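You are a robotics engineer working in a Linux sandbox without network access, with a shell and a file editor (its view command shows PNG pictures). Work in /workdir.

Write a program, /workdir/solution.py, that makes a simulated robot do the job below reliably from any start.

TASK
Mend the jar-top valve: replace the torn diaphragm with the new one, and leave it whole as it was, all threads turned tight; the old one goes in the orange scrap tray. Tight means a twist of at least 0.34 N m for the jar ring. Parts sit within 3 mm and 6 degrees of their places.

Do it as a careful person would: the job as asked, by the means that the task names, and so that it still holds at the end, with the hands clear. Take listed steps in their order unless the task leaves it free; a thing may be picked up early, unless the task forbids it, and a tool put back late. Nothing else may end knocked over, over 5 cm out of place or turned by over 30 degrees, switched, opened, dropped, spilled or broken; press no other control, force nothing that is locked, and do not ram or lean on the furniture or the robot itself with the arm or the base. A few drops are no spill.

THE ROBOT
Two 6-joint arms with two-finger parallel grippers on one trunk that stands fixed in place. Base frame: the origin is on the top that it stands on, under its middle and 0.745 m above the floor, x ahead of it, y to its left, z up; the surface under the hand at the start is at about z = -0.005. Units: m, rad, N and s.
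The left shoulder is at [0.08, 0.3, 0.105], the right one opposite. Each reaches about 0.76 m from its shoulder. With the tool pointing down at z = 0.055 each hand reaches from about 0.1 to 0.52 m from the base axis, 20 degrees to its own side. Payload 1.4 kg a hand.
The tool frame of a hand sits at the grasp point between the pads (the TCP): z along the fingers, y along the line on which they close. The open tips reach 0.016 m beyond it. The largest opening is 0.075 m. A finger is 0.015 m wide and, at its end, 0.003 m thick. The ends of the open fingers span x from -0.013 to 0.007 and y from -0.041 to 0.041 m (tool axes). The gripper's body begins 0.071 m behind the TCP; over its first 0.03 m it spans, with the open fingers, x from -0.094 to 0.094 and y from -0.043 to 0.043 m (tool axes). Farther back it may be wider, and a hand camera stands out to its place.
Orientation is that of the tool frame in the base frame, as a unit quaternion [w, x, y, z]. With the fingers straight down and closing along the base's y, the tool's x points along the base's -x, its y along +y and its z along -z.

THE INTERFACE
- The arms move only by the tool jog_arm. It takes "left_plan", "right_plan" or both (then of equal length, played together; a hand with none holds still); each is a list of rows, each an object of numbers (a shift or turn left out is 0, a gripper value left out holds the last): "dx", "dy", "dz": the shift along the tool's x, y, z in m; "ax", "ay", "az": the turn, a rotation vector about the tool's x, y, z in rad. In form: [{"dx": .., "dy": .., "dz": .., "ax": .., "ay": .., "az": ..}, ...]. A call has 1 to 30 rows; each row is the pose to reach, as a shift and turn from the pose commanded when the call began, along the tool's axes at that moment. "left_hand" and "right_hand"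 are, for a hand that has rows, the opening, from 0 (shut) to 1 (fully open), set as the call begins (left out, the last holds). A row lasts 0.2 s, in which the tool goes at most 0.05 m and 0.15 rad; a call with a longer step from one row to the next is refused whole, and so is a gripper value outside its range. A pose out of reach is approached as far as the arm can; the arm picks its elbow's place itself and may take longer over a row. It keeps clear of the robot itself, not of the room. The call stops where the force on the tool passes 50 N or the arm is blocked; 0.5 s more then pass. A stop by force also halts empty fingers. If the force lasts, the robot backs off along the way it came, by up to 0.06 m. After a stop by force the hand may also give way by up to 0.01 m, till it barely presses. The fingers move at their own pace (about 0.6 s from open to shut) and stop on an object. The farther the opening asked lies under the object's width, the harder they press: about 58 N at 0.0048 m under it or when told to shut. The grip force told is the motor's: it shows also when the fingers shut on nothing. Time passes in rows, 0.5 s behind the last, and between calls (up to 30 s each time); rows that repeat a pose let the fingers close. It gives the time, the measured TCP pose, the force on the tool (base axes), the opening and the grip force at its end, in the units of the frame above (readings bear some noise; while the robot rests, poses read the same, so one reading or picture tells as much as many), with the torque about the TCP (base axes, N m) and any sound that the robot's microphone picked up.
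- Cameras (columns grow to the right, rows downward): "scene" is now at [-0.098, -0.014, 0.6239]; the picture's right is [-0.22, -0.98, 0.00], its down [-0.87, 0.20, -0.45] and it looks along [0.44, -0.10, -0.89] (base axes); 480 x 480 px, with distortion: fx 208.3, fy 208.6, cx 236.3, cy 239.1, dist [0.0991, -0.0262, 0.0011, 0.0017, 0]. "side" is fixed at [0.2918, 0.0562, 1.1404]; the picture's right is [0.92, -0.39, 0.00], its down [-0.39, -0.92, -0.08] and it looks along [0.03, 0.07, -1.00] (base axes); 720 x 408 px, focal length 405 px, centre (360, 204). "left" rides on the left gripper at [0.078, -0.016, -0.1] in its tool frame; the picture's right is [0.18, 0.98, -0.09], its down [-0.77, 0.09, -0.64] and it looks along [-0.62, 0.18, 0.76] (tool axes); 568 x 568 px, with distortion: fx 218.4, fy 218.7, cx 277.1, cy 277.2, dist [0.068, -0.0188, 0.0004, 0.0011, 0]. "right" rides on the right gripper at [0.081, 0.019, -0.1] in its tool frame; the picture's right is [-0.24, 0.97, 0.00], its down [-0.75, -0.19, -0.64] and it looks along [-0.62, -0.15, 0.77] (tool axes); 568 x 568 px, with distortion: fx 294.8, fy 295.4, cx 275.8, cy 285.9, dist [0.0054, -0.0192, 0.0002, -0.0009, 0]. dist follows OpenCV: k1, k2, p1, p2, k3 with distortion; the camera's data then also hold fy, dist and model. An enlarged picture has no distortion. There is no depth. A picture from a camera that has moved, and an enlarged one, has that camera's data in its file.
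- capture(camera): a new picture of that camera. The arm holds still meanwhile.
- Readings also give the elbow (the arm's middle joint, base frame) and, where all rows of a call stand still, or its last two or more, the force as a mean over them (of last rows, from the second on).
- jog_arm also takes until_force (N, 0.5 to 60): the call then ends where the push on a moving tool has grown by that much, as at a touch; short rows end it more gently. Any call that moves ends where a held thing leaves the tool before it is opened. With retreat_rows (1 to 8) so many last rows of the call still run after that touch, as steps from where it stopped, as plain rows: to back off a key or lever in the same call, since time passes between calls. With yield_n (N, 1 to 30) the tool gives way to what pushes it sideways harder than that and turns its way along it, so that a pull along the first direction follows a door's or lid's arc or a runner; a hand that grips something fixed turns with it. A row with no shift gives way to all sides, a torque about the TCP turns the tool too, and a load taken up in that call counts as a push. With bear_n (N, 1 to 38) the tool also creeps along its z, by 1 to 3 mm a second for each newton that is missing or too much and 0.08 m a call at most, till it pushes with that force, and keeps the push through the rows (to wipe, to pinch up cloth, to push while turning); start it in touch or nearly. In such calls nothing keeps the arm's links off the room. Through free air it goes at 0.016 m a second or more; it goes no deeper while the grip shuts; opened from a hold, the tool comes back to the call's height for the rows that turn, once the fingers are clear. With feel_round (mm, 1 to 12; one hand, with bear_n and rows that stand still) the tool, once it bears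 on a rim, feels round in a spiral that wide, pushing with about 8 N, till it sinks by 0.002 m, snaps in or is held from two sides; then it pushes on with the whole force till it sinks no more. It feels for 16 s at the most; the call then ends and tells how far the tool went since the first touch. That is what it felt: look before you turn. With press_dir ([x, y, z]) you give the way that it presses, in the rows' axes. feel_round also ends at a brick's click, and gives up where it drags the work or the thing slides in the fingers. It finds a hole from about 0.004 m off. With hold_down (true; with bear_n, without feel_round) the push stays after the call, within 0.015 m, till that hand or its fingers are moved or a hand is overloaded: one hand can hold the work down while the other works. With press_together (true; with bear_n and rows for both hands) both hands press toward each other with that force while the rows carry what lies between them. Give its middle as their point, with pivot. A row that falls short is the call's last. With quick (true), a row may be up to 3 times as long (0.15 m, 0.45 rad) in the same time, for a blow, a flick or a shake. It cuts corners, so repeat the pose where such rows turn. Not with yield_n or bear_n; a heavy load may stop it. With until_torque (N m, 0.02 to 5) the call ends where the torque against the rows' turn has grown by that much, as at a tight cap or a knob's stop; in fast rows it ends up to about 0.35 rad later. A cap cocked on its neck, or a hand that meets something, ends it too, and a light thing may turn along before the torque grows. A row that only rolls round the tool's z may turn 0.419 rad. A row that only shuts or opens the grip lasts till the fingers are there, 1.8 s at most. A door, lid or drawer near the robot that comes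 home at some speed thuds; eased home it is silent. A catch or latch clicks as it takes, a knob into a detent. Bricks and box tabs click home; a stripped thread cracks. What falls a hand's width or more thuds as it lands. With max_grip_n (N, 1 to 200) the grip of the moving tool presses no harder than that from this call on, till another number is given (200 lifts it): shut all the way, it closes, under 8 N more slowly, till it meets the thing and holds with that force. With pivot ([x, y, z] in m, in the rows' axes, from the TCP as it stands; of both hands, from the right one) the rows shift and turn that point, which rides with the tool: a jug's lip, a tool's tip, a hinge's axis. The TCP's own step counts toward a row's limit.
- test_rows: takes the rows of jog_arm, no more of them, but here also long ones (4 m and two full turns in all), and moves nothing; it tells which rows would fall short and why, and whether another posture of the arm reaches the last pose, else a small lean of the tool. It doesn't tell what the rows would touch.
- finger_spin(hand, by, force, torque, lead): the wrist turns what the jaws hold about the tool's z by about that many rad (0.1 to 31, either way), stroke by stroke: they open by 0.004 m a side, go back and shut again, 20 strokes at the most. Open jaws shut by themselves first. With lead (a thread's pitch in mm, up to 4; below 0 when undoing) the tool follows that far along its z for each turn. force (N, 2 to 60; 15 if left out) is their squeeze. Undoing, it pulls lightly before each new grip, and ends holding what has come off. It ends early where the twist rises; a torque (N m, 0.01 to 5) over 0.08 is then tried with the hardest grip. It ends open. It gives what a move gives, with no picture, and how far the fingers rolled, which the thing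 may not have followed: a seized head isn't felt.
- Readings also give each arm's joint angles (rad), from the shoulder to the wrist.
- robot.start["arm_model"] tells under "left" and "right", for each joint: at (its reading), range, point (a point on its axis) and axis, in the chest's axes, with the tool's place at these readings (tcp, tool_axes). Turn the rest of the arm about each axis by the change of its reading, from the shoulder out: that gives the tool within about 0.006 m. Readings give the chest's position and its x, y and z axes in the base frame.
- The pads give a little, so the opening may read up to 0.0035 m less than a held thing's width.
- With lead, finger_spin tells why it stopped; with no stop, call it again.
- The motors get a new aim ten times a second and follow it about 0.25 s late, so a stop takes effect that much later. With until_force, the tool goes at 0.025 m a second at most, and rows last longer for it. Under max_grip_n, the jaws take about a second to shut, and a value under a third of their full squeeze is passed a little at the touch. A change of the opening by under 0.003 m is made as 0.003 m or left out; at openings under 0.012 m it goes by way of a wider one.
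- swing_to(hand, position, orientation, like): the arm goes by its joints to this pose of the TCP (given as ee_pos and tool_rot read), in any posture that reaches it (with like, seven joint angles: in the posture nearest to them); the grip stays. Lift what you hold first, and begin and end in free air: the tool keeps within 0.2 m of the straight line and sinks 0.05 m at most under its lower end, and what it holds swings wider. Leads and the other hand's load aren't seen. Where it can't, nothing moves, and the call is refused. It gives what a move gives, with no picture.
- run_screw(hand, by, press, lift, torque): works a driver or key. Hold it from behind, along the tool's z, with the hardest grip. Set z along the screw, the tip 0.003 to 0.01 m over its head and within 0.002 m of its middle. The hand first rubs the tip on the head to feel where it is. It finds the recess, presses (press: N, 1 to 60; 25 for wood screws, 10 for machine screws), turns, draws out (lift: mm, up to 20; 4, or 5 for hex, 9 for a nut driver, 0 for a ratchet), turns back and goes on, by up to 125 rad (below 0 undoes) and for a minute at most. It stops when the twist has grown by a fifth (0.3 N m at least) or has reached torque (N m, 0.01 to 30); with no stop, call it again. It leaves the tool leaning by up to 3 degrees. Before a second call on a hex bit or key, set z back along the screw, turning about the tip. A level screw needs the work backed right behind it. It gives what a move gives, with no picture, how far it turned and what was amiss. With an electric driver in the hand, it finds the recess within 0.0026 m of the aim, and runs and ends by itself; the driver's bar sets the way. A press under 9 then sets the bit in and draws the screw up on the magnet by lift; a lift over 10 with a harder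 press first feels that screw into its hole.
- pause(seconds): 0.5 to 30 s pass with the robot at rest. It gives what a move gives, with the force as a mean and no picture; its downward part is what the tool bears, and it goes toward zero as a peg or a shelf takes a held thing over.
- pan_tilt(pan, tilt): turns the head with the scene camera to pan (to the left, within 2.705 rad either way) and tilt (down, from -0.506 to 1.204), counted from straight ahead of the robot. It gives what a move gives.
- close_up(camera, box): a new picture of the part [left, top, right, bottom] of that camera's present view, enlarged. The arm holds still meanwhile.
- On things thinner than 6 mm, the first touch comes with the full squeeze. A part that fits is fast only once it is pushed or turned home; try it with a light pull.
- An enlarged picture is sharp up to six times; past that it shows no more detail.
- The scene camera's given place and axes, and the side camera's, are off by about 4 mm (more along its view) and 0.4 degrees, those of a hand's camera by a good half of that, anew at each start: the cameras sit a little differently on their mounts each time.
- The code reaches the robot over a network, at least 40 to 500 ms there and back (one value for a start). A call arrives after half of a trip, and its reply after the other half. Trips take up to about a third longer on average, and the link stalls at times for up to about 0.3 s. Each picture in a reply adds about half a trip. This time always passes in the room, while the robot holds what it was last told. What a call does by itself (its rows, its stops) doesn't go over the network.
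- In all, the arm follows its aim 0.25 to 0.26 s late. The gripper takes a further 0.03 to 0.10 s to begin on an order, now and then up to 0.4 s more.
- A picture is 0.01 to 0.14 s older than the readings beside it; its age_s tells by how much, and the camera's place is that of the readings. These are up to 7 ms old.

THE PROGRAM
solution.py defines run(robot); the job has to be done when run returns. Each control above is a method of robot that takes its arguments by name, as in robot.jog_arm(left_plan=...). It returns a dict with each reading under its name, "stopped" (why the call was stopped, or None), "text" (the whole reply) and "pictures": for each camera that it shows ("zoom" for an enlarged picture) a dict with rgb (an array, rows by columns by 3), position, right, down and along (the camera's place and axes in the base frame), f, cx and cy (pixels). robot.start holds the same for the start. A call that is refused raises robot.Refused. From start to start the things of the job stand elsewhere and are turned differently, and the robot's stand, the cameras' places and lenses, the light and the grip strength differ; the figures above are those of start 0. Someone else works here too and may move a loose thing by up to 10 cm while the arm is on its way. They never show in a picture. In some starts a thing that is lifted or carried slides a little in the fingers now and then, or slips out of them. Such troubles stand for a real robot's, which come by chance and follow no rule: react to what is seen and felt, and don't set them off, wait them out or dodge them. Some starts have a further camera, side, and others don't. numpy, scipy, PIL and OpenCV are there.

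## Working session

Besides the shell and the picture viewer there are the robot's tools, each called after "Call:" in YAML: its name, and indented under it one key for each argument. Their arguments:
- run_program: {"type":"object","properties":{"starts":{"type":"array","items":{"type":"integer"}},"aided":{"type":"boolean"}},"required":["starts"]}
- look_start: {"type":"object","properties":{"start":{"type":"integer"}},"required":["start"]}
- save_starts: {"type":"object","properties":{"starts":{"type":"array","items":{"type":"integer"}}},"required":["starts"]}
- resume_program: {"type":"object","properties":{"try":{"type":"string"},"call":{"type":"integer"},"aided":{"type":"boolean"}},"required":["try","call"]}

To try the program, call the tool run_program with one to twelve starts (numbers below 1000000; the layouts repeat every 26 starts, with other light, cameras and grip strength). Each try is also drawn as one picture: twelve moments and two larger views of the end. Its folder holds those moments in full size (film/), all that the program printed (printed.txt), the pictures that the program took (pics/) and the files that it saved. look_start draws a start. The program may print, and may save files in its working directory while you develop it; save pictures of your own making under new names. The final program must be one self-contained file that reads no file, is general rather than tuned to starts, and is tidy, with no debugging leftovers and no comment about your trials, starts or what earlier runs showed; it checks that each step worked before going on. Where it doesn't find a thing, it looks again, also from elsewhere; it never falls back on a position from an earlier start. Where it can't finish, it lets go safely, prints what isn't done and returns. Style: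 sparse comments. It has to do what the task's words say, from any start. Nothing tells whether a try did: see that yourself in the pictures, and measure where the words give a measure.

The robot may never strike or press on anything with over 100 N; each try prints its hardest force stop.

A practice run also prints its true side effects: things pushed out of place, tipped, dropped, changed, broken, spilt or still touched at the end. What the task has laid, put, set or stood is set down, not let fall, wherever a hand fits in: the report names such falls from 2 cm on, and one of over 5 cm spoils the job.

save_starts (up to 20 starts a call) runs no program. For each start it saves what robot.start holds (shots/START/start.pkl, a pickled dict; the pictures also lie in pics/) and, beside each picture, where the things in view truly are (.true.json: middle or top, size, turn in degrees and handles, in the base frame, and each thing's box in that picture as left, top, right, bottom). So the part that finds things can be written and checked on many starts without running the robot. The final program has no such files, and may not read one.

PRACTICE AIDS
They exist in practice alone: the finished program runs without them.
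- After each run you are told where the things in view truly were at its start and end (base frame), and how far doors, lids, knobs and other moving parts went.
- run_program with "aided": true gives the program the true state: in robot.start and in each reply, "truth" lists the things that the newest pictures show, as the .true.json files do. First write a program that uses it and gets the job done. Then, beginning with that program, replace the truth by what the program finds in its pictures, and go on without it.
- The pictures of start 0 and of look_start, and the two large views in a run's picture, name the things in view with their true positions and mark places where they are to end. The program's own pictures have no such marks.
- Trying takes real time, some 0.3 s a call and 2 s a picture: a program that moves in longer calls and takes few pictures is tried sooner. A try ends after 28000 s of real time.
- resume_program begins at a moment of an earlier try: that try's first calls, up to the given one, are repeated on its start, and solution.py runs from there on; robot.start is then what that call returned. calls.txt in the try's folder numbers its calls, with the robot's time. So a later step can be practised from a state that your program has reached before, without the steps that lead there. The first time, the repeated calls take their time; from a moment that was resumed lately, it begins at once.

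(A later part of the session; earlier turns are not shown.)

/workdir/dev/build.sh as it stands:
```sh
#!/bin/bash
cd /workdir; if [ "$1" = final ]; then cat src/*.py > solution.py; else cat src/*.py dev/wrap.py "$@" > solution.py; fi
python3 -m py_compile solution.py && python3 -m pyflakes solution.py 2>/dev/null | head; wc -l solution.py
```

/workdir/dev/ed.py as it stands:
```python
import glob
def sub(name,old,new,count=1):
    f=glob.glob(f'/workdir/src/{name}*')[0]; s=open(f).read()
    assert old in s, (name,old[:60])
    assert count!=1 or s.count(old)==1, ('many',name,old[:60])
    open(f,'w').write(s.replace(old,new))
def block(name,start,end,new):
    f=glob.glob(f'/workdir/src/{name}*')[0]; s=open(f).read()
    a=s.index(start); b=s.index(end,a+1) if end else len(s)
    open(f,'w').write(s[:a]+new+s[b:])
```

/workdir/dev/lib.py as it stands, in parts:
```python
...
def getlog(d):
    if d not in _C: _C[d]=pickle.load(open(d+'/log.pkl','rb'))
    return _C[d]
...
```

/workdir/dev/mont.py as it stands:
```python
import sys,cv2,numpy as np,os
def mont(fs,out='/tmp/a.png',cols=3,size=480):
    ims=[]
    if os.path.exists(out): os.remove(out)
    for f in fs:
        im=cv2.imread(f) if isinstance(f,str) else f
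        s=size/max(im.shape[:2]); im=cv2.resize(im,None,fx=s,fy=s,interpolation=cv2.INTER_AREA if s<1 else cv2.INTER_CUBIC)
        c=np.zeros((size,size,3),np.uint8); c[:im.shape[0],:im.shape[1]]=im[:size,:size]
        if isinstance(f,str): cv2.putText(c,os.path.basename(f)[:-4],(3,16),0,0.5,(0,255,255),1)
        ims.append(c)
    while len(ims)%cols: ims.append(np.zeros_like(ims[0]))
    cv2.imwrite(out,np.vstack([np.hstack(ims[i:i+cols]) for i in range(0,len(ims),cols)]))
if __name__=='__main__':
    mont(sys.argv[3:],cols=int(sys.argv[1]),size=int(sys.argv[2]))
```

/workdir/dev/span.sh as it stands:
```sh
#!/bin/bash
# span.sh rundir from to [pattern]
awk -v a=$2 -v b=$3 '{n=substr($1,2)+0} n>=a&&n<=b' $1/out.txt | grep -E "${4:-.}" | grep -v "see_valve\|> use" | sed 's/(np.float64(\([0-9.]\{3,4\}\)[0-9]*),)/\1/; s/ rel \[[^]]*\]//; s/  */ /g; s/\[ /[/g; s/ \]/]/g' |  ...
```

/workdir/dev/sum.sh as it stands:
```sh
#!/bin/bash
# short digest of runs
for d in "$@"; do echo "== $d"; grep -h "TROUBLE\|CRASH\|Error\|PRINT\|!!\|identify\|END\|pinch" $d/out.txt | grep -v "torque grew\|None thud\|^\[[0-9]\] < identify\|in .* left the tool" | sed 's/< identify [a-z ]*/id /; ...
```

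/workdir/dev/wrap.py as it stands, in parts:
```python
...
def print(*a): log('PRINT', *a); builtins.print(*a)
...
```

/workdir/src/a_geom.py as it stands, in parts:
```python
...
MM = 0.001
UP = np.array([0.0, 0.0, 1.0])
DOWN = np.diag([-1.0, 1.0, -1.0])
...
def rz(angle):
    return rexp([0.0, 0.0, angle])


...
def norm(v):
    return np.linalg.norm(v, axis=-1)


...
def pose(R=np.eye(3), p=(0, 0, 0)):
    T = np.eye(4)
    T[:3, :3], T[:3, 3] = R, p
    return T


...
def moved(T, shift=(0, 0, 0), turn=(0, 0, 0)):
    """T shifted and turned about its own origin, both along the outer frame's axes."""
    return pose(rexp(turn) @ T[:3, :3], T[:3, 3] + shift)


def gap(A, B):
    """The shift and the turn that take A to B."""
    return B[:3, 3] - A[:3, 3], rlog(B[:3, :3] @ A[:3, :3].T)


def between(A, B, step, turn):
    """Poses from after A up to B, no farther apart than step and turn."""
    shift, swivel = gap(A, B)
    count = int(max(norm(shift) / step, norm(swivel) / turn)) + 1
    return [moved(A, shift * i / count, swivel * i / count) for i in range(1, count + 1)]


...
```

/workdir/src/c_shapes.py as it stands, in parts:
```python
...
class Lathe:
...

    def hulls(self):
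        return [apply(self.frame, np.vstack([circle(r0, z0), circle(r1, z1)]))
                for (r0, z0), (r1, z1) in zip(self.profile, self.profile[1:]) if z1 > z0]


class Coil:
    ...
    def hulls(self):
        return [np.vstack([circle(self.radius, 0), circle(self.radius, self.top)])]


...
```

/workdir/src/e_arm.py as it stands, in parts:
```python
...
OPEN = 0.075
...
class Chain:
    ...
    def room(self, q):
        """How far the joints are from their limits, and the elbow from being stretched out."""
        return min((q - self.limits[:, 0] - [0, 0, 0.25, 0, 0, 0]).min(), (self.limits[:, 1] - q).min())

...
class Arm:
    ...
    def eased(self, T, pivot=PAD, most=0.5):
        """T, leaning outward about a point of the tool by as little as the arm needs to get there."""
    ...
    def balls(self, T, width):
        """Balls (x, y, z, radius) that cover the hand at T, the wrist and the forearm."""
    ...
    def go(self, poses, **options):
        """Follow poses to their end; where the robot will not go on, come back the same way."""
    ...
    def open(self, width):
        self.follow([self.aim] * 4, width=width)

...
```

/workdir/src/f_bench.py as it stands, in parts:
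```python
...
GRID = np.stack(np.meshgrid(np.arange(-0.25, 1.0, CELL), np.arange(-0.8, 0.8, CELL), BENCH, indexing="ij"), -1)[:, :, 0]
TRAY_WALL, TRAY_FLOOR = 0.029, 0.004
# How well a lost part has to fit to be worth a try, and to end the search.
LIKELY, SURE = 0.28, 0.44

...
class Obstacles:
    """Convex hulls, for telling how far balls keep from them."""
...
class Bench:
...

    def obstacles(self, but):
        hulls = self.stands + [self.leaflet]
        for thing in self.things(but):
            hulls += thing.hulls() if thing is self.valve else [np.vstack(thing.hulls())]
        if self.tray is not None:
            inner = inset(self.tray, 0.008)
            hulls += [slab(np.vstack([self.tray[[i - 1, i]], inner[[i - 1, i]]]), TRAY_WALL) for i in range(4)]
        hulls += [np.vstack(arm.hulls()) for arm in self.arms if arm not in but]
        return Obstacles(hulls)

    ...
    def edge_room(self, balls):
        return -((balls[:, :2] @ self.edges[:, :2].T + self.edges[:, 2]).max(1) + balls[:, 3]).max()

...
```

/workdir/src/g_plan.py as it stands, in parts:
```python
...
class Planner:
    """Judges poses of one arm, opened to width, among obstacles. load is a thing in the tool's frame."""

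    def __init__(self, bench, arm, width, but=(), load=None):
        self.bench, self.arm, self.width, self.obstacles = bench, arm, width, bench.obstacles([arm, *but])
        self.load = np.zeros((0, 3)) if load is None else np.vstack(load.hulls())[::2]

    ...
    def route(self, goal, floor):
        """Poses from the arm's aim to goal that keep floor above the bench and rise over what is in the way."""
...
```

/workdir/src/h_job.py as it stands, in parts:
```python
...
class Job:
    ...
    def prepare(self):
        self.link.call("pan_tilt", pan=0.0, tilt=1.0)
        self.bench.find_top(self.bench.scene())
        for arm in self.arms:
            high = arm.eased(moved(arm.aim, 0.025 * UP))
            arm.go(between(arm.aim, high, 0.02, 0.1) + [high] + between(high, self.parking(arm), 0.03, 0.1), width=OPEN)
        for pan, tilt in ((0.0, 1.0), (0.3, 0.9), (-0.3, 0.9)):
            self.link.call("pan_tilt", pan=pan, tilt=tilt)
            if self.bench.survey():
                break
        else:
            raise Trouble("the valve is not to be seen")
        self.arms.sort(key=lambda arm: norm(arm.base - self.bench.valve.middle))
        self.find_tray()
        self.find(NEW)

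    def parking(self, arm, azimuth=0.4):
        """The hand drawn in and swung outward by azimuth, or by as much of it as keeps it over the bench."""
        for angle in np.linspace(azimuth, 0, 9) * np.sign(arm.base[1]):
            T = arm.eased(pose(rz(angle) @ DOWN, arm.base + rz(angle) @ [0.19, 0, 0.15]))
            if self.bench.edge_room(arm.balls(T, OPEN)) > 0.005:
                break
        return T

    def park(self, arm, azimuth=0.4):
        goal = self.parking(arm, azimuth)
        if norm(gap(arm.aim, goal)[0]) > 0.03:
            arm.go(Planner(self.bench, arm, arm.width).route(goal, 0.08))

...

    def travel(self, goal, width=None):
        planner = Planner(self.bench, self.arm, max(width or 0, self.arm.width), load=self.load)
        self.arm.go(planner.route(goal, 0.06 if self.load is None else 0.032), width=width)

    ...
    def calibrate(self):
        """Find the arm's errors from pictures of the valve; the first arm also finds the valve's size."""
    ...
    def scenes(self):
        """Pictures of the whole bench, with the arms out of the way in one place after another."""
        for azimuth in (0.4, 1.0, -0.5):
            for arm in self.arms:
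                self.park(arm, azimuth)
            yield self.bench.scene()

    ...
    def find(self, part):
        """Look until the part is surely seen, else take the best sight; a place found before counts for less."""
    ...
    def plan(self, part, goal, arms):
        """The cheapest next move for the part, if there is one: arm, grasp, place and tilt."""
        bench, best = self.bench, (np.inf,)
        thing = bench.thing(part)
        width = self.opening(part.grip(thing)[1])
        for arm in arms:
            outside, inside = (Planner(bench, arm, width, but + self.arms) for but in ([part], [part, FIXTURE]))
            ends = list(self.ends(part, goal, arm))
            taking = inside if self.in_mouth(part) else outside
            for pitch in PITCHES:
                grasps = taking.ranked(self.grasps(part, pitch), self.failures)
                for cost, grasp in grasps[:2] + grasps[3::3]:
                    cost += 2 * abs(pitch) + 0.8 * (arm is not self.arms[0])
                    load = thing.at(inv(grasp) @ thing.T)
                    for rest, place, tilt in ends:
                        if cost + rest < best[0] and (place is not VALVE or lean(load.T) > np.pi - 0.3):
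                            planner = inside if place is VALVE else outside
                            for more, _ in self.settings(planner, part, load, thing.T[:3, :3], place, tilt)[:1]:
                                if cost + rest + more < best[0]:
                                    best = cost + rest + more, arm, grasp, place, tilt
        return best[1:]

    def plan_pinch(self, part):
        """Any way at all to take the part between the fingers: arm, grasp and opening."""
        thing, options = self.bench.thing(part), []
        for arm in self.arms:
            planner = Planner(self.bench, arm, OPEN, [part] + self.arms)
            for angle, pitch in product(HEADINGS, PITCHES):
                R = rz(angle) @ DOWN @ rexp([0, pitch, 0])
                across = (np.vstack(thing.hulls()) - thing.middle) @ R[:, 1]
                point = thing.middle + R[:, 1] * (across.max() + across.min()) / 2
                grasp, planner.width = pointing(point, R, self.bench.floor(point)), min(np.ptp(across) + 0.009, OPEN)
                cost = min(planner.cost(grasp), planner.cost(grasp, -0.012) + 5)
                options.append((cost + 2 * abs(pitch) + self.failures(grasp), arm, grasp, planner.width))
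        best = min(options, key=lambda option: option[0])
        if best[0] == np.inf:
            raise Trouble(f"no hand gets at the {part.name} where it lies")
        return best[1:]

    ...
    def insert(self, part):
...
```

Call:
run_program:
  starts: [52,53,55,56,61,62,63,66,70,72,75,76]

```text
start 52: the program ran to its end; ended at 678 s after 421 calls; force stops 0; side effects: none; picture: runs/025_start52/film.png
truly, at the start (base frame, m): new diaphragm middle [0.082, -0.137, 0.006], turned 171.0 degrees; valve bonnet middle [0.353, 0.129, 0.074], turned -102.0 degrees; jar ring middle [0.353, 0.129, 0.053], turned -16.0 degrees; orange scrap tray top [0.302, -0.168, -0.001], turned -107.0 degrees; scrap tray middle [0.302, -0.168, 0.01], turned -107.0 degrees; leaflet middle [0.644, 0.199, 0.128], turned -119.0 degrees
truly, at the end (base frame, m): new diaphragm middle [0.353, 0.129, 0.051], turned 140.0 degrees; valve bonnet middle [0.354, 0.129, 0.074], turned -102.0 degrees; jar ring middle [0.353, 0.129, 0.052], turned -124.0 degrees; torn diaphragm middle [0.301, -0.168, 0.01], turned 124.0 degrees; orange scrap tray top [0.302, -0.168, -0.001], turned -107.0 degrees; scrap tray middle [0.302, -0.168, 0.01], turned -107.0 degrees; leaflet middle [0.644, 0.199, 0.128], turned -119.0 degrees

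start 53: the program ran to its end; ended at 771 s after 470 calls; force stops 0; side effects: none; picture: runs/025_start53/film.png
truly, at the start (base frame, m): new diaphragm middle [0.0, 0.089, 0.002], turned 96.0 degrees; valve bonnet middle [0.28, 0.121, 0.07], turned -98.0 degrees; jar ring middle [0.28, 0.121, 0.049], turned 61.0 degrees; orange scrap tray top [0.241, -0.178, -0.006], turned -81.0 degrees; scrap tray middle [0.241, -0.178, 0.005], turned -81.0 degrees; leaflet middle [0.481, 0.024, 0.13], turned -95.0 degrees
truly, at the end (base frame, m): new diaphragm middle [0.281, 0.121, 0.047], turned -129.0 degrees; valve bonnet middle [0.281, 0.121, 0.07], turned -98.0 degrees; jar ring middle [0.28, 0.121, 0.048], turned -136.0 degrees; torn diaphragm middle [0.239, -0.18, 0.006], turned 172.0 degrees; orange scrap tray top [0.241, -0.178, -0.006], turned -81.0 degrees; scrap tray middle [0.241, -0.178, 0.005], turned -81.0 degrees; leaflet middle [0.481, 0.024, 0.13], turned -95.0 degrees

start 55: the program ran to its end; ended at 684 s after 457 calls; force stops 0; side effects: none; picture: runs/025_start55/film.png
truly, at the start (base frame, m): new diaphragm middle [0.187, 0.171, 0.008], turned -180.0 degrees; valve bonnet middle [0.257, 0.141, 0.077], turned -82.0 degrees; jar ring middle [0.257, 0.141, 0.055], turned -82.0 degrees; orange scrap tray top [0.322, -0.169, 0.0], turned -74.0 degrees; leaflet middle [0.528, 0.172, 0.13], turned -90.0 degrees; scrap tray middle [0.322, -0.169, 0.01], turned -74.0 degrees
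truly, at the end (base frame, m): new diaphragm middle [0.257, 0.142, 0.054], turned -165.0 degrees; valve bonnet middle [0.257, 0.141, 0.077], turned -82.0 degrees; jar ring middle [0.257, 0.141, 0.055], turned -119.0 degrees; torn diaphragm middle [0.317, -0.169, 0.012], turned -135.0 degrees; orange scrap tray top [0.322, -0.167, 0.0], turned -74.0 degrees; scrap tray middle [0.322, -0.167, 0.01], turned -74.0 degrees; leaflet middle [0.528, 0.172, 0.13], turned -90.0 degrees

start 56: the program ran to its end; ended at 722 s after 470 calls; force stops 0; side effects: none; picture: runs/025_start56/film.png
truly, at the start (base frame, m): new diaphragm middle [0.328, -0.27, 0.006], turned 157.0 degrees; valve bonnet middle [0.316, 0.158, 0.081], turned -91.0 degrees; jar ring middle [0.316, 0.158, 0.058], turned -91.0 degrees; orange scrap tray top [0.209, -0.01, -0.002], turned 159.0 degrees; leaflet middle [0.577, 0.285, 0.133], turned -111.0 degrees; scrap tray middle [0.209, -0.01, 0.009], turned 159.0 degrees
truly, at the end (base frame, m): new diaphragm middle [0.316, 0.159, 0.056], turned -142.0 degrees; valve bonnet middle [0.317, 0.158, 0.081], turned -91.0 degrees; jar ring middle [0.316, 0.158, 0.058], turned -49.0 degrees; torn diaphragm middle [0.211, -0.009, 0.01], turned -106.0 degrees; orange scrap tray top [0.209, -0.01, -0.002], turned 159.0 degrees; leaflet middle [0.577, 0.285, 0.133], turned -111.0 degrees; scrap tray middle [0.209, -0.01, 0.009], turned 159.0 degrees

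start 61: the program ran to its end; ended at 651 s after 419 calls; force stops 0; side effects: none; picture: runs/025_start61/film.png
truly, at the start (base frame, m): new diaphragm middle [0.068, 0.132, 0.009], turned 49.0 degrees; valve bonnet middle [0.312, 0.147, 0.08], turned -92.0 degrees; jar ring middle [0.312, 0.147, 0.059], turned 95.0 degrees; orange scrap tray top [0.3, -0.144, 0.001], turned -79.0 degrees; scrap tray middle [0.3, -0.144, 0.012], turned -79.0 degrees; leaflet middle [0.616, 0.065, 0.129], turned -80.0 degrees
truly, at the end (base frame, m): new diaphragm middle [0.312, 0.147, 0.056], turned 65.0 degrees; valve bonnet middle [0.313, 0.147, 0.08], turned -92.0 degrees; jar ring middle [0.312, 0.147, 0.057], turned -72.0 degrees; torn diaphragm middle [0.3, -0.147, 0.013], turned 148.0 degrees; orange scrap tray top [0.3, -0.145, 0.001], turned -79.0 degrees; scrap tray middle [0.3, -0.145, 0.012], turned -79.0 degrees

start 62: the program ran to its end; ended at 592 s after 344 calls; force stops 0; side effects: none; picture: runs/025_start62/film.png
truly, at the start (base frame, m): new diaphragm middle [0.083, -0.038, 0.008], turned -94.0 degrees; valve bonnet middle [0.268, 0.263, 0.081], turned -88.0 degrees; jar ring middle [0.268, 0.263, 0.059], turned 99.0 degrees; orange scrap tray top [0.293, -0.018, 0.0], turned -78.0 degrees; leaflet middle [0.597, 0.264, 0.129], turned -91.0 degrees; scrap tray middle [0.293, -0.018, 0.01], turned -78.0 degrees
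truly, at the end (base frame, m): new diaphragm middle [0.268, 0.263, 0.056], turned -19.0 degrees; valve bonnet middle [0.268, 0.263, 0.081], turned -88.0 degrees; jar ring middle [0.268, 0.263, 0.058], turned -141.0 degrees; torn diaphragm middle [0.295, -0.019, 0.012], turned -118.0 degrees; orange scrap tray top [0.293, -0.017, 0.0], turned -78.0 degrees; scrap tray middle [0.293, -0.017, 0.01], turned -78.0 degrees; leaflet middle [0.597, 0.264, 0.129], turned -91.0 degrees

start 63: the program ran to its end; ended at 678 s after 440 calls; force stops 0; side effects: none; picture: runs/025_start63/film.png
truly, at the start (base frame, m): new diaphragm middle [0.418, -0.147, 0.004], turned -94.0 degrees; valve bonnet middle [0.242, 0.22, 0.072], turned -90.0 degrees; jar ring middle [0.242, 0.22, 0.051], turned -90.0 degrees; orange scrap tray top [0.257, -0.108, -0.003], turned -92.0 degrees; leaflet middle [0.498, 0.139, 0.135], turned -78.0 degrees; scrap tray middle [0.257, -0.108, 0.008], turned -92.0 degrees
truly, at the end (base frame, m): new diaphragm middle [0.243, 0.219, 0.049], turned -62.0 degrees; valve bonnet middle [0.243, 0.219, 0.072], turned -90.0 degrees; jar ring middle [0.242, 0.22, 0.051], turned -53.0 degrees; torn diaphragm middle [0.257, -0.112, 0.008], turned -121.0 degrees; orange scrap tray top [0.257, -0.109, -0.003], turned -92.0 degrees; scrap tray middle [0.257, -0.109, 0.008], turned -92.0 degrees; leaflet middle [0.498, 0.139, 0.135], turned -78.0 degrees

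start 66: the program ran to its end; ended at 708 s after 461 calls; force stops 0; side effects: none; picture: runs/025_start66/film.png
truly, at the start (base frame, m): new diaphragm middle [0.283, -0.348, 0.007], turned -148.0 degrees; valve bonnet middle [0.302, 0.137, 0.08], turned -85.0 degrees; jar ring middle [0.302, 0.137, 0.057], turned -85.0 degrees; orange scrap tray top [0.346, -0.161, -0.002], turned -81.0 degrees; scrap tray middle [0.346, -0.161, 0.008], turned -81.0 degrees; leaflet middle [0.495, 0.27, 0.12], turned -76.0 degrees
truly, at the end (base frame, m): new diaphragm middle [0.303, 0.137, 0.056], turned -119.0 degrees; valve bonnet middle [0.302, 0.137, 0.08], turned -85.0 degrees; jar ring middle [0.302, 0.137, 0.057], turned -69.0 degrees; torn diaphragm middle [0.343, -0.164, 0.01], turned -130.0 degrees; orange scrap tray top [0.346, -0.161, -0.002], turned -81.0 degrees; scrap tray middle [0.346, -0.161, 0.008], turned -81.0 degrees; leaflet middle [0.495, 0.27, 0.12], turned -76.0 degrees

start 70: the program ran to its end; ended at 693 s after 421 calls; force stops 0; side effects: none; picture: runs/025_start70/film.png
truly, at the start (base frame, m): new diaphragm middle [0.298, 0.216, 0.011], turned 91.0 degrees; valve bonnet middle [0.281, 0.008, 0.085], turned -77.0 degrees; jar ring middle [0.281, 0.008, 0.062], turned -77.0 degrees; orange scrap tray top [0.37, -0.273, 0.002], turned -62.0 degrees; scrap tray middle [0.37, -0.273, 0.013], turned -62.0 degrees; leaflet middle [0.538, 0.187, 0.131], turned -74.0 degrees
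truly, at the end (base frame, m): new diaphragm middle [0.28, 0.008, 0.06], turned 16.0 degrees; valve bonnet middle [0.28, 0.008, 0.085], turned -80.0 degrees; jar ring middle [0.281, 0.008, 0.062], turned -43.0 degrees; torn diaphragm middle [0.367, -0.275, 0.015], turned -122.0 degrees; orange scrap tray top [0.37, -0.273, 0.002], turned -62.0 degrees; scrap tray middle [0.37, -0.273, 0.013], turned -62.0 degrees; leaflet middle [0.538, 0.187, 0.131], turned -74.0 degrees

start 72: the program ran to its end; ended at 658 s after 420 calls; force stops 0; side effects: none; picture: runs/025_start72/film.png
truly, at the start (base frame, m): new diaphragm middle [0.192, -0.139, 0.003], turned 70.0 degrees; valve bonnet middle [0.299, 0.295, 0.07], turned -89.0 degrees; jar ring middle [0.299, 0.295, 0.049], turned -24.0 degrees; orange scrap tray top [0.36, 0.089, -0.005], turned -88.0 degrees; scrap tray middle [0.36, 0.089, 0.005], turned -88.0 degrees; leaflet middle [0.635, 0.373, 0.123], turned -81.0 degrees
truly, at the end (base frame, m): new diaphragm middle [0.299, 0.295, 0.048], turned -111.0 degrees; valve bonnet middle [0.3, 0.295, 0.07], turned -89.0 degrees; jar ring middle [0.299, 0.295, 0.049], turned -56.0 degrees; torn diaphragm middle [0.361, 0.088, 0.006], turned -116.0 degrees; orange scrap tray top [0.36, 0.089, -0.005], turned -88.0 degrees; scrap tray middle [0.36, 0.089, 0.005], turned -88.0 degrees; leaflet middle [0.635, 0.373, 0.123], turned -81.0 degrees

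start 75: the program ran to its end; ended at 591 s after 413 calls; force stops 0; side effects: none; picture: runs/025_start75/film.png
truly, at the start (base frame, m): new diaphragm middle [0.192, 0.084, 0.003], turned 59.0 degrees; valve bonnet middle [0.275, 0.281, 0.069], turned -79.0 degrees; jar ring middle [0.275, 0.281, 0.048], turned -79.0 degrees; orange scrap tray top [0.342, -0.034, -0.005], turned -81.0 degrees; leaflet middle [0.553, 0.323, 0.121], turned -91.0 degrees; scrap tray middle [0.342, -0.034, 0.006], turned -81.0 degrees
truly, at the end (base frame, m): new diaphragm middle [0.274, 0.281, 0.047], turned 104.0 degrees; valve bonnet middle [0.276, 0.281, 0.069], turned -79.0 degrees; jar ring middle [0.275, 0.281, 0.048], turned -119.0 degrees; torn diaphragm middle [0.342, -0.035, 0.006], turned -123.0 degrees; orange scrap tray top [0.342, -0.034, -0.005], turned -81.0 degrees; leaflet middle [0.553, 0.323, 0.121], turned -91.0 degrees; scrap tray middle [0.342, -0.034, 0.006], turned -81.0 degrees

start 76: the program ran to its end; ended at 771 s after 456 calls; force stops 0; side effects: none; picture: runs/025_start76/film.png
truly, at the start (base frame, m): new diaphragm middle [0.378, -0.391, 0.005], turned 108.0 degrees; valve bonnet middle [0.298, 0.145, 0.076], turned -82.0 degrees; jar ring middle [0.298, 0.145, 0.055], turned 140.0 degrees; orange scrap tray top [0.361, -0.136, -0.003], turned -70.0 degrees; leaflet middle [0.501, 0.208, 0.117], turned -101.0 degrees; scrap tray middle [0.361, -0.136, 0.007], turned -70.0 degrees
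truly, at the end (base frame, m): new diaphragm middle [0.298, 0.144, 0.052], turned -147.0 degrees; valve bonnet middle [0.298, 0.145, 0.076], turned -82.0 degrees; jar ring middle [0.298, 0.145, 0.053], turned -110.0 degrees; torn diaphragm middle [0.359, -0.138, 0.009], turned -111.0 degrees; orange scrap tray top [0.361, -0.136, -0.003], turned -70.0 degrees; scrap tray middle [0.361, -0.136, 0.007], turned -70.0 degrees; leaflet middle [0.501, 0.208, 0.117], turned -101.0 degrees
```

```bash
cd /workdir && dev/sum.sh runs/025_* | cut -c1-130 | grep -v END; cat > dev/tight.sh <<'E'
#!/bin/bash
for d in "$@"; do awk -v d=${d#runs/} '/> screw_on/{s=1} s&&/follow/{match($0,/Mz -?[0-9.]+/); m=substr($0,RSTART+3,RLENGTH-3); match($0,/ h -?[0-9]+/); h=substr($0,RSTART+3,RLENGTH-3); w=$NF; if(w<66){n++; M[n]=m; H[n]=h}} s&&/see_part ring/&&!(k++%2){match($0,/low \[[^]]*\]/); L=substr($0,RSTART,RLENGTH)} END{printf "%s",d; for(i=n-7;i<=n;i++) printf " %s@%s",M[i],H[i]; print " "L}' $d/out.txt; done | sed 's/  */ /g'
E
chmod +x dev/tight.sh; dev/tight.sh runs/025_*
```

```text
== runs/025_start52
[11] id [ 81 -135 6] lean 0 q=0.59 (2.3s)
== runs/025_start53
[11] id [-3 93 5] lean 1 q=0.67 (2.3s)
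== runs/025_start55
[11] id [192 168 7] lean 0 q=0.63 (1.8s)
== runs/025_start56
[11] id [ 320 -268 6] lean 0 q=0.57 (2.0s)
== runs/025_start61
[11] id [ 64 134. 6] lean 1 q=0.64 (2.3s)
== runs/025_start62
[11] id [ 84 -42. 6] lean 1 q=0.66 (2.0s)
== runs/025_start63
[11] id [ 419 -150. 6. ] lean 0 q=0.57 (1.8s)
== runs/025_start66
[11] id [ 284 -348 9] lean 0 q=0.59 (2.2s)
== runs/025_start70
[11] id [301 219 7] lean 1 q=0.63 (2.2s)
== runs/025_start72
[11] id [ 196 -139 4] lean 1 q=0.62 (2.1s)
[145] !! jog_arm None None REACH
[148] !! jog_arm None None REACH
[159] !! jog_arm None None REACH
[160] TROUBLE in insert an arm fell short
[161] !! jog_arm None None REACH
== runs/025_start75
[11] id [188 75 6] lean 1 q=0.63 (2.1s)
== runs/025_start76
[11] id [ 380 -398 8. ] lean 0 q=0.57 (2.2s)
025_start52 0.48@10 0.48@9 0.57@7 0.5@6 0.52@4 0.52@3 0.73@3 0.02@4 low [-0.3 0.7 49.1]
025_start53 0.24@-70 0.3@-74 0.35@-77 0.25@-79 0.38@-82 0.7@-83 0.9@-83 0.01@-82 low [ 0.3 0.4 49.4]
025_start55 0.52@-47 0.44@-49 0.4@-50 0.54@-52 0.41@-53 0.57@-53 0.84@-53 0.03@-53 low [ 0.3 0.6 49.3]
025_start56 0.39@-49 0.33@-50 0.39@-51 0.44@-53 0.51@-54 0.63@-54 0.92@-54 0.06@-54 low [ 0.1 0.7 49.1]
025_start61 0.31@-46 0.25@-47 0.43@-52 0.36@-53 0.35@-54 0.57@-55 0.69@-55 0.03@-54 low [ 0.3 0.5 49.3]
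025_start62 0.42@6 0.4@5 0.42@3 0.49@1 0.49@0 0.54@-1 0.72@-1 0.05@-1 low [-0.1 0.8 49.3]
025_start63 0.38@-43 0.41@-44 0.4@-45 0.38@-47 0.42@-48 0.65@-49 0.96@-49 0.11@-48 low [ 0.2 0.6 49.2]
025_start66 -0.12@21 -0.12@21 0.26@20 0.3@16 0.49@12 0.6@11 0.71@11 0.0@11 low [-0. 1. 49.3]
025_start70 0.54@-30 0.54@-31 0.51@-33 0.51@-34 0.54@-35 0.63@-37 0.74@-37 0.01@-37 low [ 0.2 0.6 49.3]
025_start72 0.46@6 0.51@4 0.4@2 0.48@1 0.5@-0 0.69@-1 0.98@-1 0.2@-0 low [-0.2 0.9 49. ]
025_start75 0.52@6 0.55@4 0.48@3 0.47@1 0.47@-0 0.64@-0 0.8@-1 0.12@-0 low [-0. 0.7 49.2]
025_start76 0.29@-19 0.32@-23 0.27@-24 0.35@-28 0.33@-30 0.51@-30 0.69@-30 0.04@-30 low [ 0.2 0.7 49.2]
```

View /workdir/runs/025_start72/film.png

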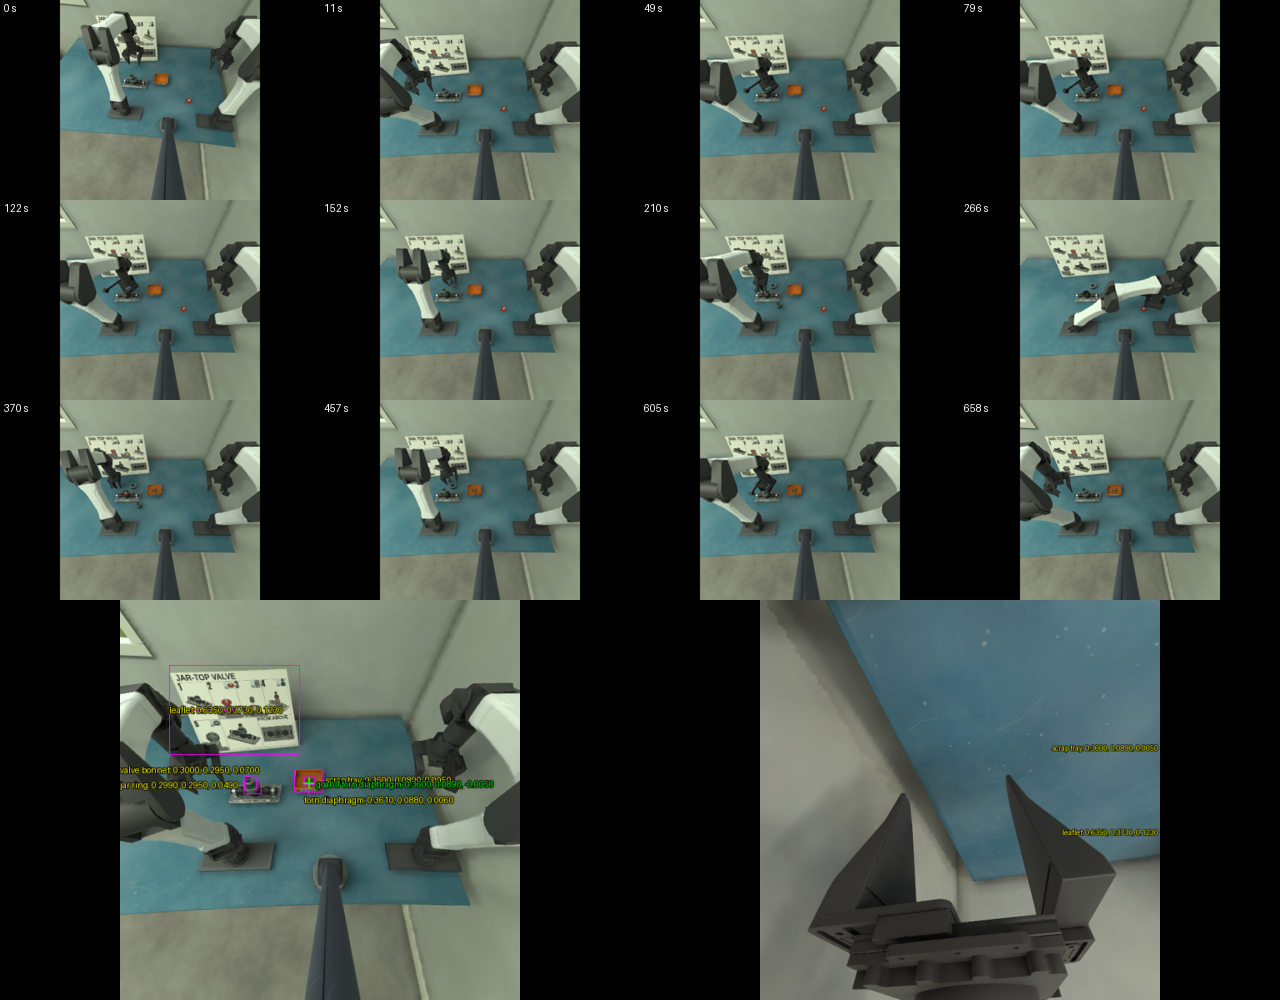

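```bash
cd /workdir && for s in 52 70 76 66; do awk '/> screw_on/{s=1} s&&/follow/{match($0,/Mz -?[0-9.]+/); m=substr($0,RSTART+3,RLENGTH-3); match($0,/ h -?[0-9]+/); h=substr($0,RSTART+3,RLENGTH-3); w=$NF; if(w<66) printf "%s@%s ",m,h; else if(pw<66) printf "(open %s) ",m; pw=w} s&&/see_part ring/&&!(k++%2){match($0,/low \[[^]]*\]/); n=split(substr($0,RSTART+5,RLENGTH-6),e," "); print "z",e[n]}' runs/025_start$s/out.txt | sed 's/\b0\././g'; echo; done; dev/span.sh runs/025_start72 140 164 "follow|plan|!!" | cut -c1-120; cd dev; python3 -c "
from lib import *
c,_=getlog('../runs/025_start72')
for k in (144,158):
    t=c[k][2]['text']; i=t.find('out of reach'); print(t[i:i+250].split('\n')[0])
"
```

```text
.1@-80 (open .02) z 54.8
.04@22 .05@-79 (open .0) z 53.9
-.02@21 .07@-79 (open .0) z 53.1
.01@21 .1@-78 (open .01) z 52.3
.0@21 .04@-79 (open .04) z 51.4
-.08@21 .06@-79 (open .01) z 50.6
-.03@21 .09@-28 .07@-32 .09@-36 .07@-40 .07@-44 .06@-48 .1@-52 .15@-56 .11@-60 .09@-64 .07@-68 .19@-71 .32@-75 (open -.01) z 49.7
-.07@21 -.07@21 .27@20 .43@16 .37@15 .4@13 .39@13 .44@12 .48@10 .48@9 .57@7 .5@6 .52@4 .52@3 .73@3 .02@4 (open -.01) z 49.3
z 49.1

.07@-50 (open .01) z 54.4
-.14@52 .1@-49 (open .04) z 53.6
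.03@52 .1@-48 (open .0) z 52.7
.0@52 .12@-48 (open .06) z 51.9
.01@52 .16@-48 (open .04) z 51.1
-.04@52 .15@-48 (open .05) z 50.3
.06@52 .13@48 .03@44 .1@40 .08@36 .07@32 .04@28 .07@24 .07@20 .1@16 .1@12 .06@8 .07@4 .05@0 .09@-4 .11@-8 .2@-12 .26@-16 .33@-19 .32@-20 .33@-21 .38@-23 .39@-24 .35@-25 .42@-27 .48@-27 .48@-29 .54@-30 .54@-31 .51@-33 .51@-34 .54@-35 .63@-37 .74@-37 .01@-37 (open .03) z 49.3
z 49.3

.06@-91 (open .02) z 54.9
.05@10 .03@-90 (open .01) z 54.1
-.07@10 .05@-90 (open -.01) z 53.3
-.02@10 .05@-90 (open .02) z 52.3
-.04@10 .06@-90 (open .0) z 51.5
.01@10 .03@-90 (open .02) z 50.6
.04@10 .07@-39 .04@-43 .08@-47 .12@-51 .02@-55 .08@-59 .08@-64 .02@-67 .05@-71 .06@-76 .06@-80 .01@-83 .05@-87 (open .01) z 49.8
.0@11 .0@11 .01@8 .03@3 .06@-0 .03@-4 .13@-8 .2@-12 .27@-16 .29@-19 .32@-23 .27@-24 .35@-28 .33@-30 .51@-30 .69@-30 .04@-30 (open .06) z 49.2
z 49.2

.05@-81 (open .03) z 55.6
-.03@20 .06@-79 (open .0) z 54.8
-.05@20 .06@-80 (open .05) z 54.
.0@21 .04@-80 (open .01) z 53.1
.03@20 -.03@-80 (open .01) z 52.2
-.01@21 .07@-80 (open -.04) z 51.5
.0@21 .09@-80 (open .04) z 50.6
-.11@21 .11@-25 .04@-28 .07@-33 .05@-37 .06@-41 .05@-45 .05@-49 .04@-52 .08@-57 .04@-61 .08@-65 .17@-68 .22@-72 .29@-76 .28@-79 (open .04) z 49.7
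-.12@21 -.12@21 .26@20 .3@16 .49@12 .6@11 .71@11 .0@11 (open .04) z 49.3
z 49.3

[140] < follow l at [364.2 83.8 24.7] h -40 lean 1 err [0.3 -1.2 3.7] [-0.2 0.1 0.1] F [1.1 -0.4 5.] Mz 0.0 w 11.7 
[141] < follow l at [364. 84.4 25.] h -40 lean 1 err [0.1 -0.7 -0.] [-0.2 0.1 0.1] F [-1.4 0.5 0.] Mz -0.01 w 11.7 
[142] < follow l at [364. 84.3 24.7] h -40 lean 1 err [0.1 -0.7 -0.3] [-0. -0. 0.1] F [-1.1 0.9 0.8] Mz -0.02 w 25.8 
[143] < follow l at [364.3 84.5 50.] h -40 lean 2 err [0.4 -0.6 -5.] [0.4 0.6 0.1] F [0.3 0.3 -1.5] Mz 0.02 w 25.8 
[144] < plan left h -110 lean 1 into the valve 0.0 
[144] < plan left h -110 lean 1 into the valve 0.0 
[145] !! jog_arm None None REACH
[146] < follow l at [196.7 -138.2 44.7] h -110 lean 0 err [0. 1.1 -1.7] [0.2 0. -0.] F [2.8 -11.6 1.4] Mz 0.03 w 25.8 
[147] < plan left h -124 lean 1 into the valve 0.0 
[148] !! jog_arm None None REACH
[148] < follow l at [196.3 -137.7 43.9] h -110 lean 0 err [0. 0. 0.] [0. 0. 0.] F [-0.5 -1. 0.3] Mz -0.03 w 25.8 
[150] < follow l at [195. -143. 40.8] h -123 lean 1 err [0.1 0.2 -2.4] [0.3 0.1 0.1] F [0.2 0.6 -0.5] Mz 0.08 w 25.8 
[151] < follow l at [195.8 -141.8 24.3] h -123 lean 1 err [0.9 1.4 -1.5] [0.3 0.1 0.3] F [-1.2 10. -2.] Mz 0.04 w 25.8 
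[152] < follow l at [194.4 -144.4 27.] h -123 lean 1 err [-0.5 -1.2 1.2] [-0.2 -0.1 0.1] F [-1.5 12. -2.2] Mz -0.03 w 25
[153] < follow l at [195.1 -143.4 25.1] h -123 lean 1 err [0.2 -0.2 -0.7] [-0.1 -0. 0.1] F [1. -1.9 -0.5] Mz 0.01 w 25.8
[155] < follow l at [195. -143.4 25.] h -123 lean 1 err [0.6 -0.1 -0.8] [-0.1 -0. 0.3] F [0.2 -2.1 1.1] Mz 0.01 w 25.8 
[156] < follow l at [194.6 -142.9 26.3] h -124 lean 1 err [0.2 0.3 0.5] [-0.1 -0. 0.] F [-0.2 3. -0.5] Mz -0.03 w 11.7 
[158] < follow l at [194.8 -143.5 41.4] h -124 lean 1 err [0.4 -0.2 -0.4] [-0.1 -0. 0.] F [-0.4 2.3 -1.4] Mz -0.04 w 11.
[159] !! jog_arm None None REACH
[159] < follow l at [195.3 -144. 55.7] h -124 lean 1 err [0. 0. 0.] [0. 0. 0.] F [-0.9 6. -1.] Mz -0.04 w 11.7 
[160] < follow l at [193.4 -142.3 38.9] h -124 lean 1 err [-1.1 0.9 -2.9] [0.6 0.1 -0.1] F [-1.1 5.7 -0.9] Mz 0.03 w 11.
[161] !! jog_arm None None REACH
[161] < follow l at [193.5 -143.6 53.] h -124 lean 1 err [0. 0. 0.] [0. 0. 0.] F [-0.3 3.6 -0.9] Mz -0.03 w 11.7 
[162] < follow l at [132.3 -111.1 35.] h -19 lean 1 err [-1.3 0.9 1.6] [-0.3 -0.2 -0.3] F [0.2 -0.7 0.3] Mz -0.01 w 11.7
[164] < follow l at [132. -110.8 28.] h -19 lean 1 err [-1.8 1.1 1.8] [-0.1 -0.2 0.1] F [0.8 -1.6 0.3] Mz -0.03 w 11.7 
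out of reach, approached as far as the arm can: row 30 (row 30: the arm would meet the other arm; short by 0.014 m and 0.035 rad)
out of reach, approached as far as the arm can: row 1 (row 1: the arm would meet the other arm; short by 0.007 m and 0.0 rad)
```

```bash
cd /workdir/dev && cat > /tmp/v.py <<'E'
import sys; sys.path.insert(0,'/workdir/dev')
from lib import *
d='/workdir/runs/025_start72'; calls,_=getlog(d)
class R: pass
r=R(); r.start=pickle.load(open(d+'/start.pkl','rb')); job=Job(r); L,Rr=job.arms
for k in (145,146,148,150,155,158,159,161):
    job.link.now.update(calls[k-1][2])
    b=L.balls(L.tool,L.width); o=Rr.balls(Rr.tool,Rr.width); D=norm(b[:,None,:3]-o[:,:3])-b[:,3:]-o[:,3]; i=np.unravel_index(D.argmin(),D.shape)
    print(k,round(Obstacles([np.vstack(Rr.hulls())]).room(b)/MM),round(D.min()/MM),i,len(b),b[i[0]]/MM,o[i[1]]/MM)
E
python3 /tmp/v.py
```

```text
145 -17 -1 (np.int64(31), np.int64(26)) 32 [ 172.73 -214.14  245.3    50.  ] [ 167.48 -286.99  249.69   24.  ]
146 -23 7 (np.int64(31), np.int64(26)) 32 [ 173.55 -220.03  203.88   50.  ] [ 167.48 -286.99  249.69   24.  ]
148 -23 8 (np.int64(31), np.int64(26)) 32 [ 173.26 -220.26  202.68   50.  ] [ 167.48 -286.99  249.69   24.  ]
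150 -23 10 (np.int64(31), np.int64(26)) 32 [ 161.42 -220.11  199.98   50.  ] [ 167.48 -286.99  249.69   24.  ]
155 -22 20 (np.int64(31), np.int64(26)) 32 [ 161.22 -219.34  184.67   50.  ] [ 167.48 -286.99  249.69   24.  ]
158 -22 9 (np.int64(31), np.int64(26)) 32 [ 160.92 -219.52  201.08   50.  ] [ 167.48 -286.99  249.69   24.  ]
159 -22 2 (np.int64(31), np.int64(26)) 32 [ 161.62 -219.02  215.89   50.  ] [ 167.48 -286.99  249.69   24.  ]
161 -23 3 (np.int64(31), np.int64(26)) 32 [ 159.58 -220.72  212.19   50.  ] [ 167.48 -286.99  249.59   24.  ]
```

```bash
cd /workdir/dev && cat > /tmp/e.py <<'E'
import sys; sys.path.insert(0,'/workdir/dev')
from ed import *
sub('e','''    def hulls(self):
        """The hulls of the hand, the forearm and the upper arm as they stand."""
        balls = self.balls(self.tool, self.width)
''','''    def hulls(self, T=None):
        """The hulls of the hand, the forearm and the upper arm, as they stand or with the tool at T."""
        balls = self.balls(self.tool if T is None else T, self.width)
''')
sub('f','''    def obstacles(self, but):
''','''    def parking(self, arm, azimuth=PARKED):
        """The hand drawn in and swung outward by azimuth, or by as much of it as keeps it over the bench."""
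        for angle in np.linspace(azimuth, 0, 9) * np.sign(arm.base[1]):
            T = arm.eased(pose(rz(angle) @ DOWN, arm.base + rz(angle) @ [0.19, 0, 0.15]))
            if self.edge_room(arm.balls(T, OPEN)) > 0.005:
                break
        return T

    def obstacles(self, arm, but, ahead):
        """What is in the arm's way; when planning ahead, the other arm counts as parked."""
''')
sub('f','''        hulls += [np.vstack(arm.hulls()) for arm in self.arms if arm not in but]
''','''        hulls += [np.vstack(other.hulls(self.parking(other) if ahead else None))
                  for other in self.arms if other is not arm]
''')
sub('f','TRAY_WALL, TRAY_FLOOR = 0.029, 0.004\n','TRAY_WALL, TRAY_FLOOR = 0.029, 0.004\nPARKED = 0.4\n')
sub('g','''but=(), load=None):
        self.bench, self.arm, self.width, self.obstacles = bench, arm, width, bench.obstacles([arm, *but])''','''but=(), load=None, ahead=False):
        self.bench, self.arm, self.width, self.obstacles = bench, arm, width, bench.obstacles(arm, but, ahead)''')
block('h','    def parking(self','    def travel','''    def park(self, arm, azimuth=PARKED):
        goal = self.bench.parking(arm, azimuth)
        if norm(gap(arm.aim, goal)[0]) > 0.03:
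            arm.go(Planner(self.bench, arm, arm.width).route(goal, 0.08))

    def use(self, arm):
        self.arm = arm
        for other in self.arms:
            if other is not arm:
                self.park(other)
        if not arm.calibrated:
            self.calibrate()

''')
sub('h','''            high = arm.eased(moved(arm.aim, 0.025 * UP))
            arm.go(between(arm.aim, high, 0.02, 0.1) + [high] + between(high, self.parking(arm), 0.03, 0.1), width=OPEN)
''','''            high, parked = arm.eased(moved(arm.aim, 0.025 * UP)), self.bench.parking(arm)
            arm.go(between(arm.aim, high, 0.02, 0.1) + [high] + between(high, parked, 0.03, 0.1), width=OPEN)
''')
sub('h','for azimuth in (0.4, 1.0, -0.5):','for azimuth in (PARKED, 1.0, -0.5):')
sub('h','Planner(bench, arm, width, but + self.arms)','Planner(bench, arm, width, but, ahead=True)')
sub('h','Planner(self.bench, arm, OPEN, [part] + self.arms)','Planner(self.bench, arm, OPEN, [part], ahead=True)')
E
python3 /tmp/e.py && cd .. && dev/build.sh
```

```text
1868 solution.py
```

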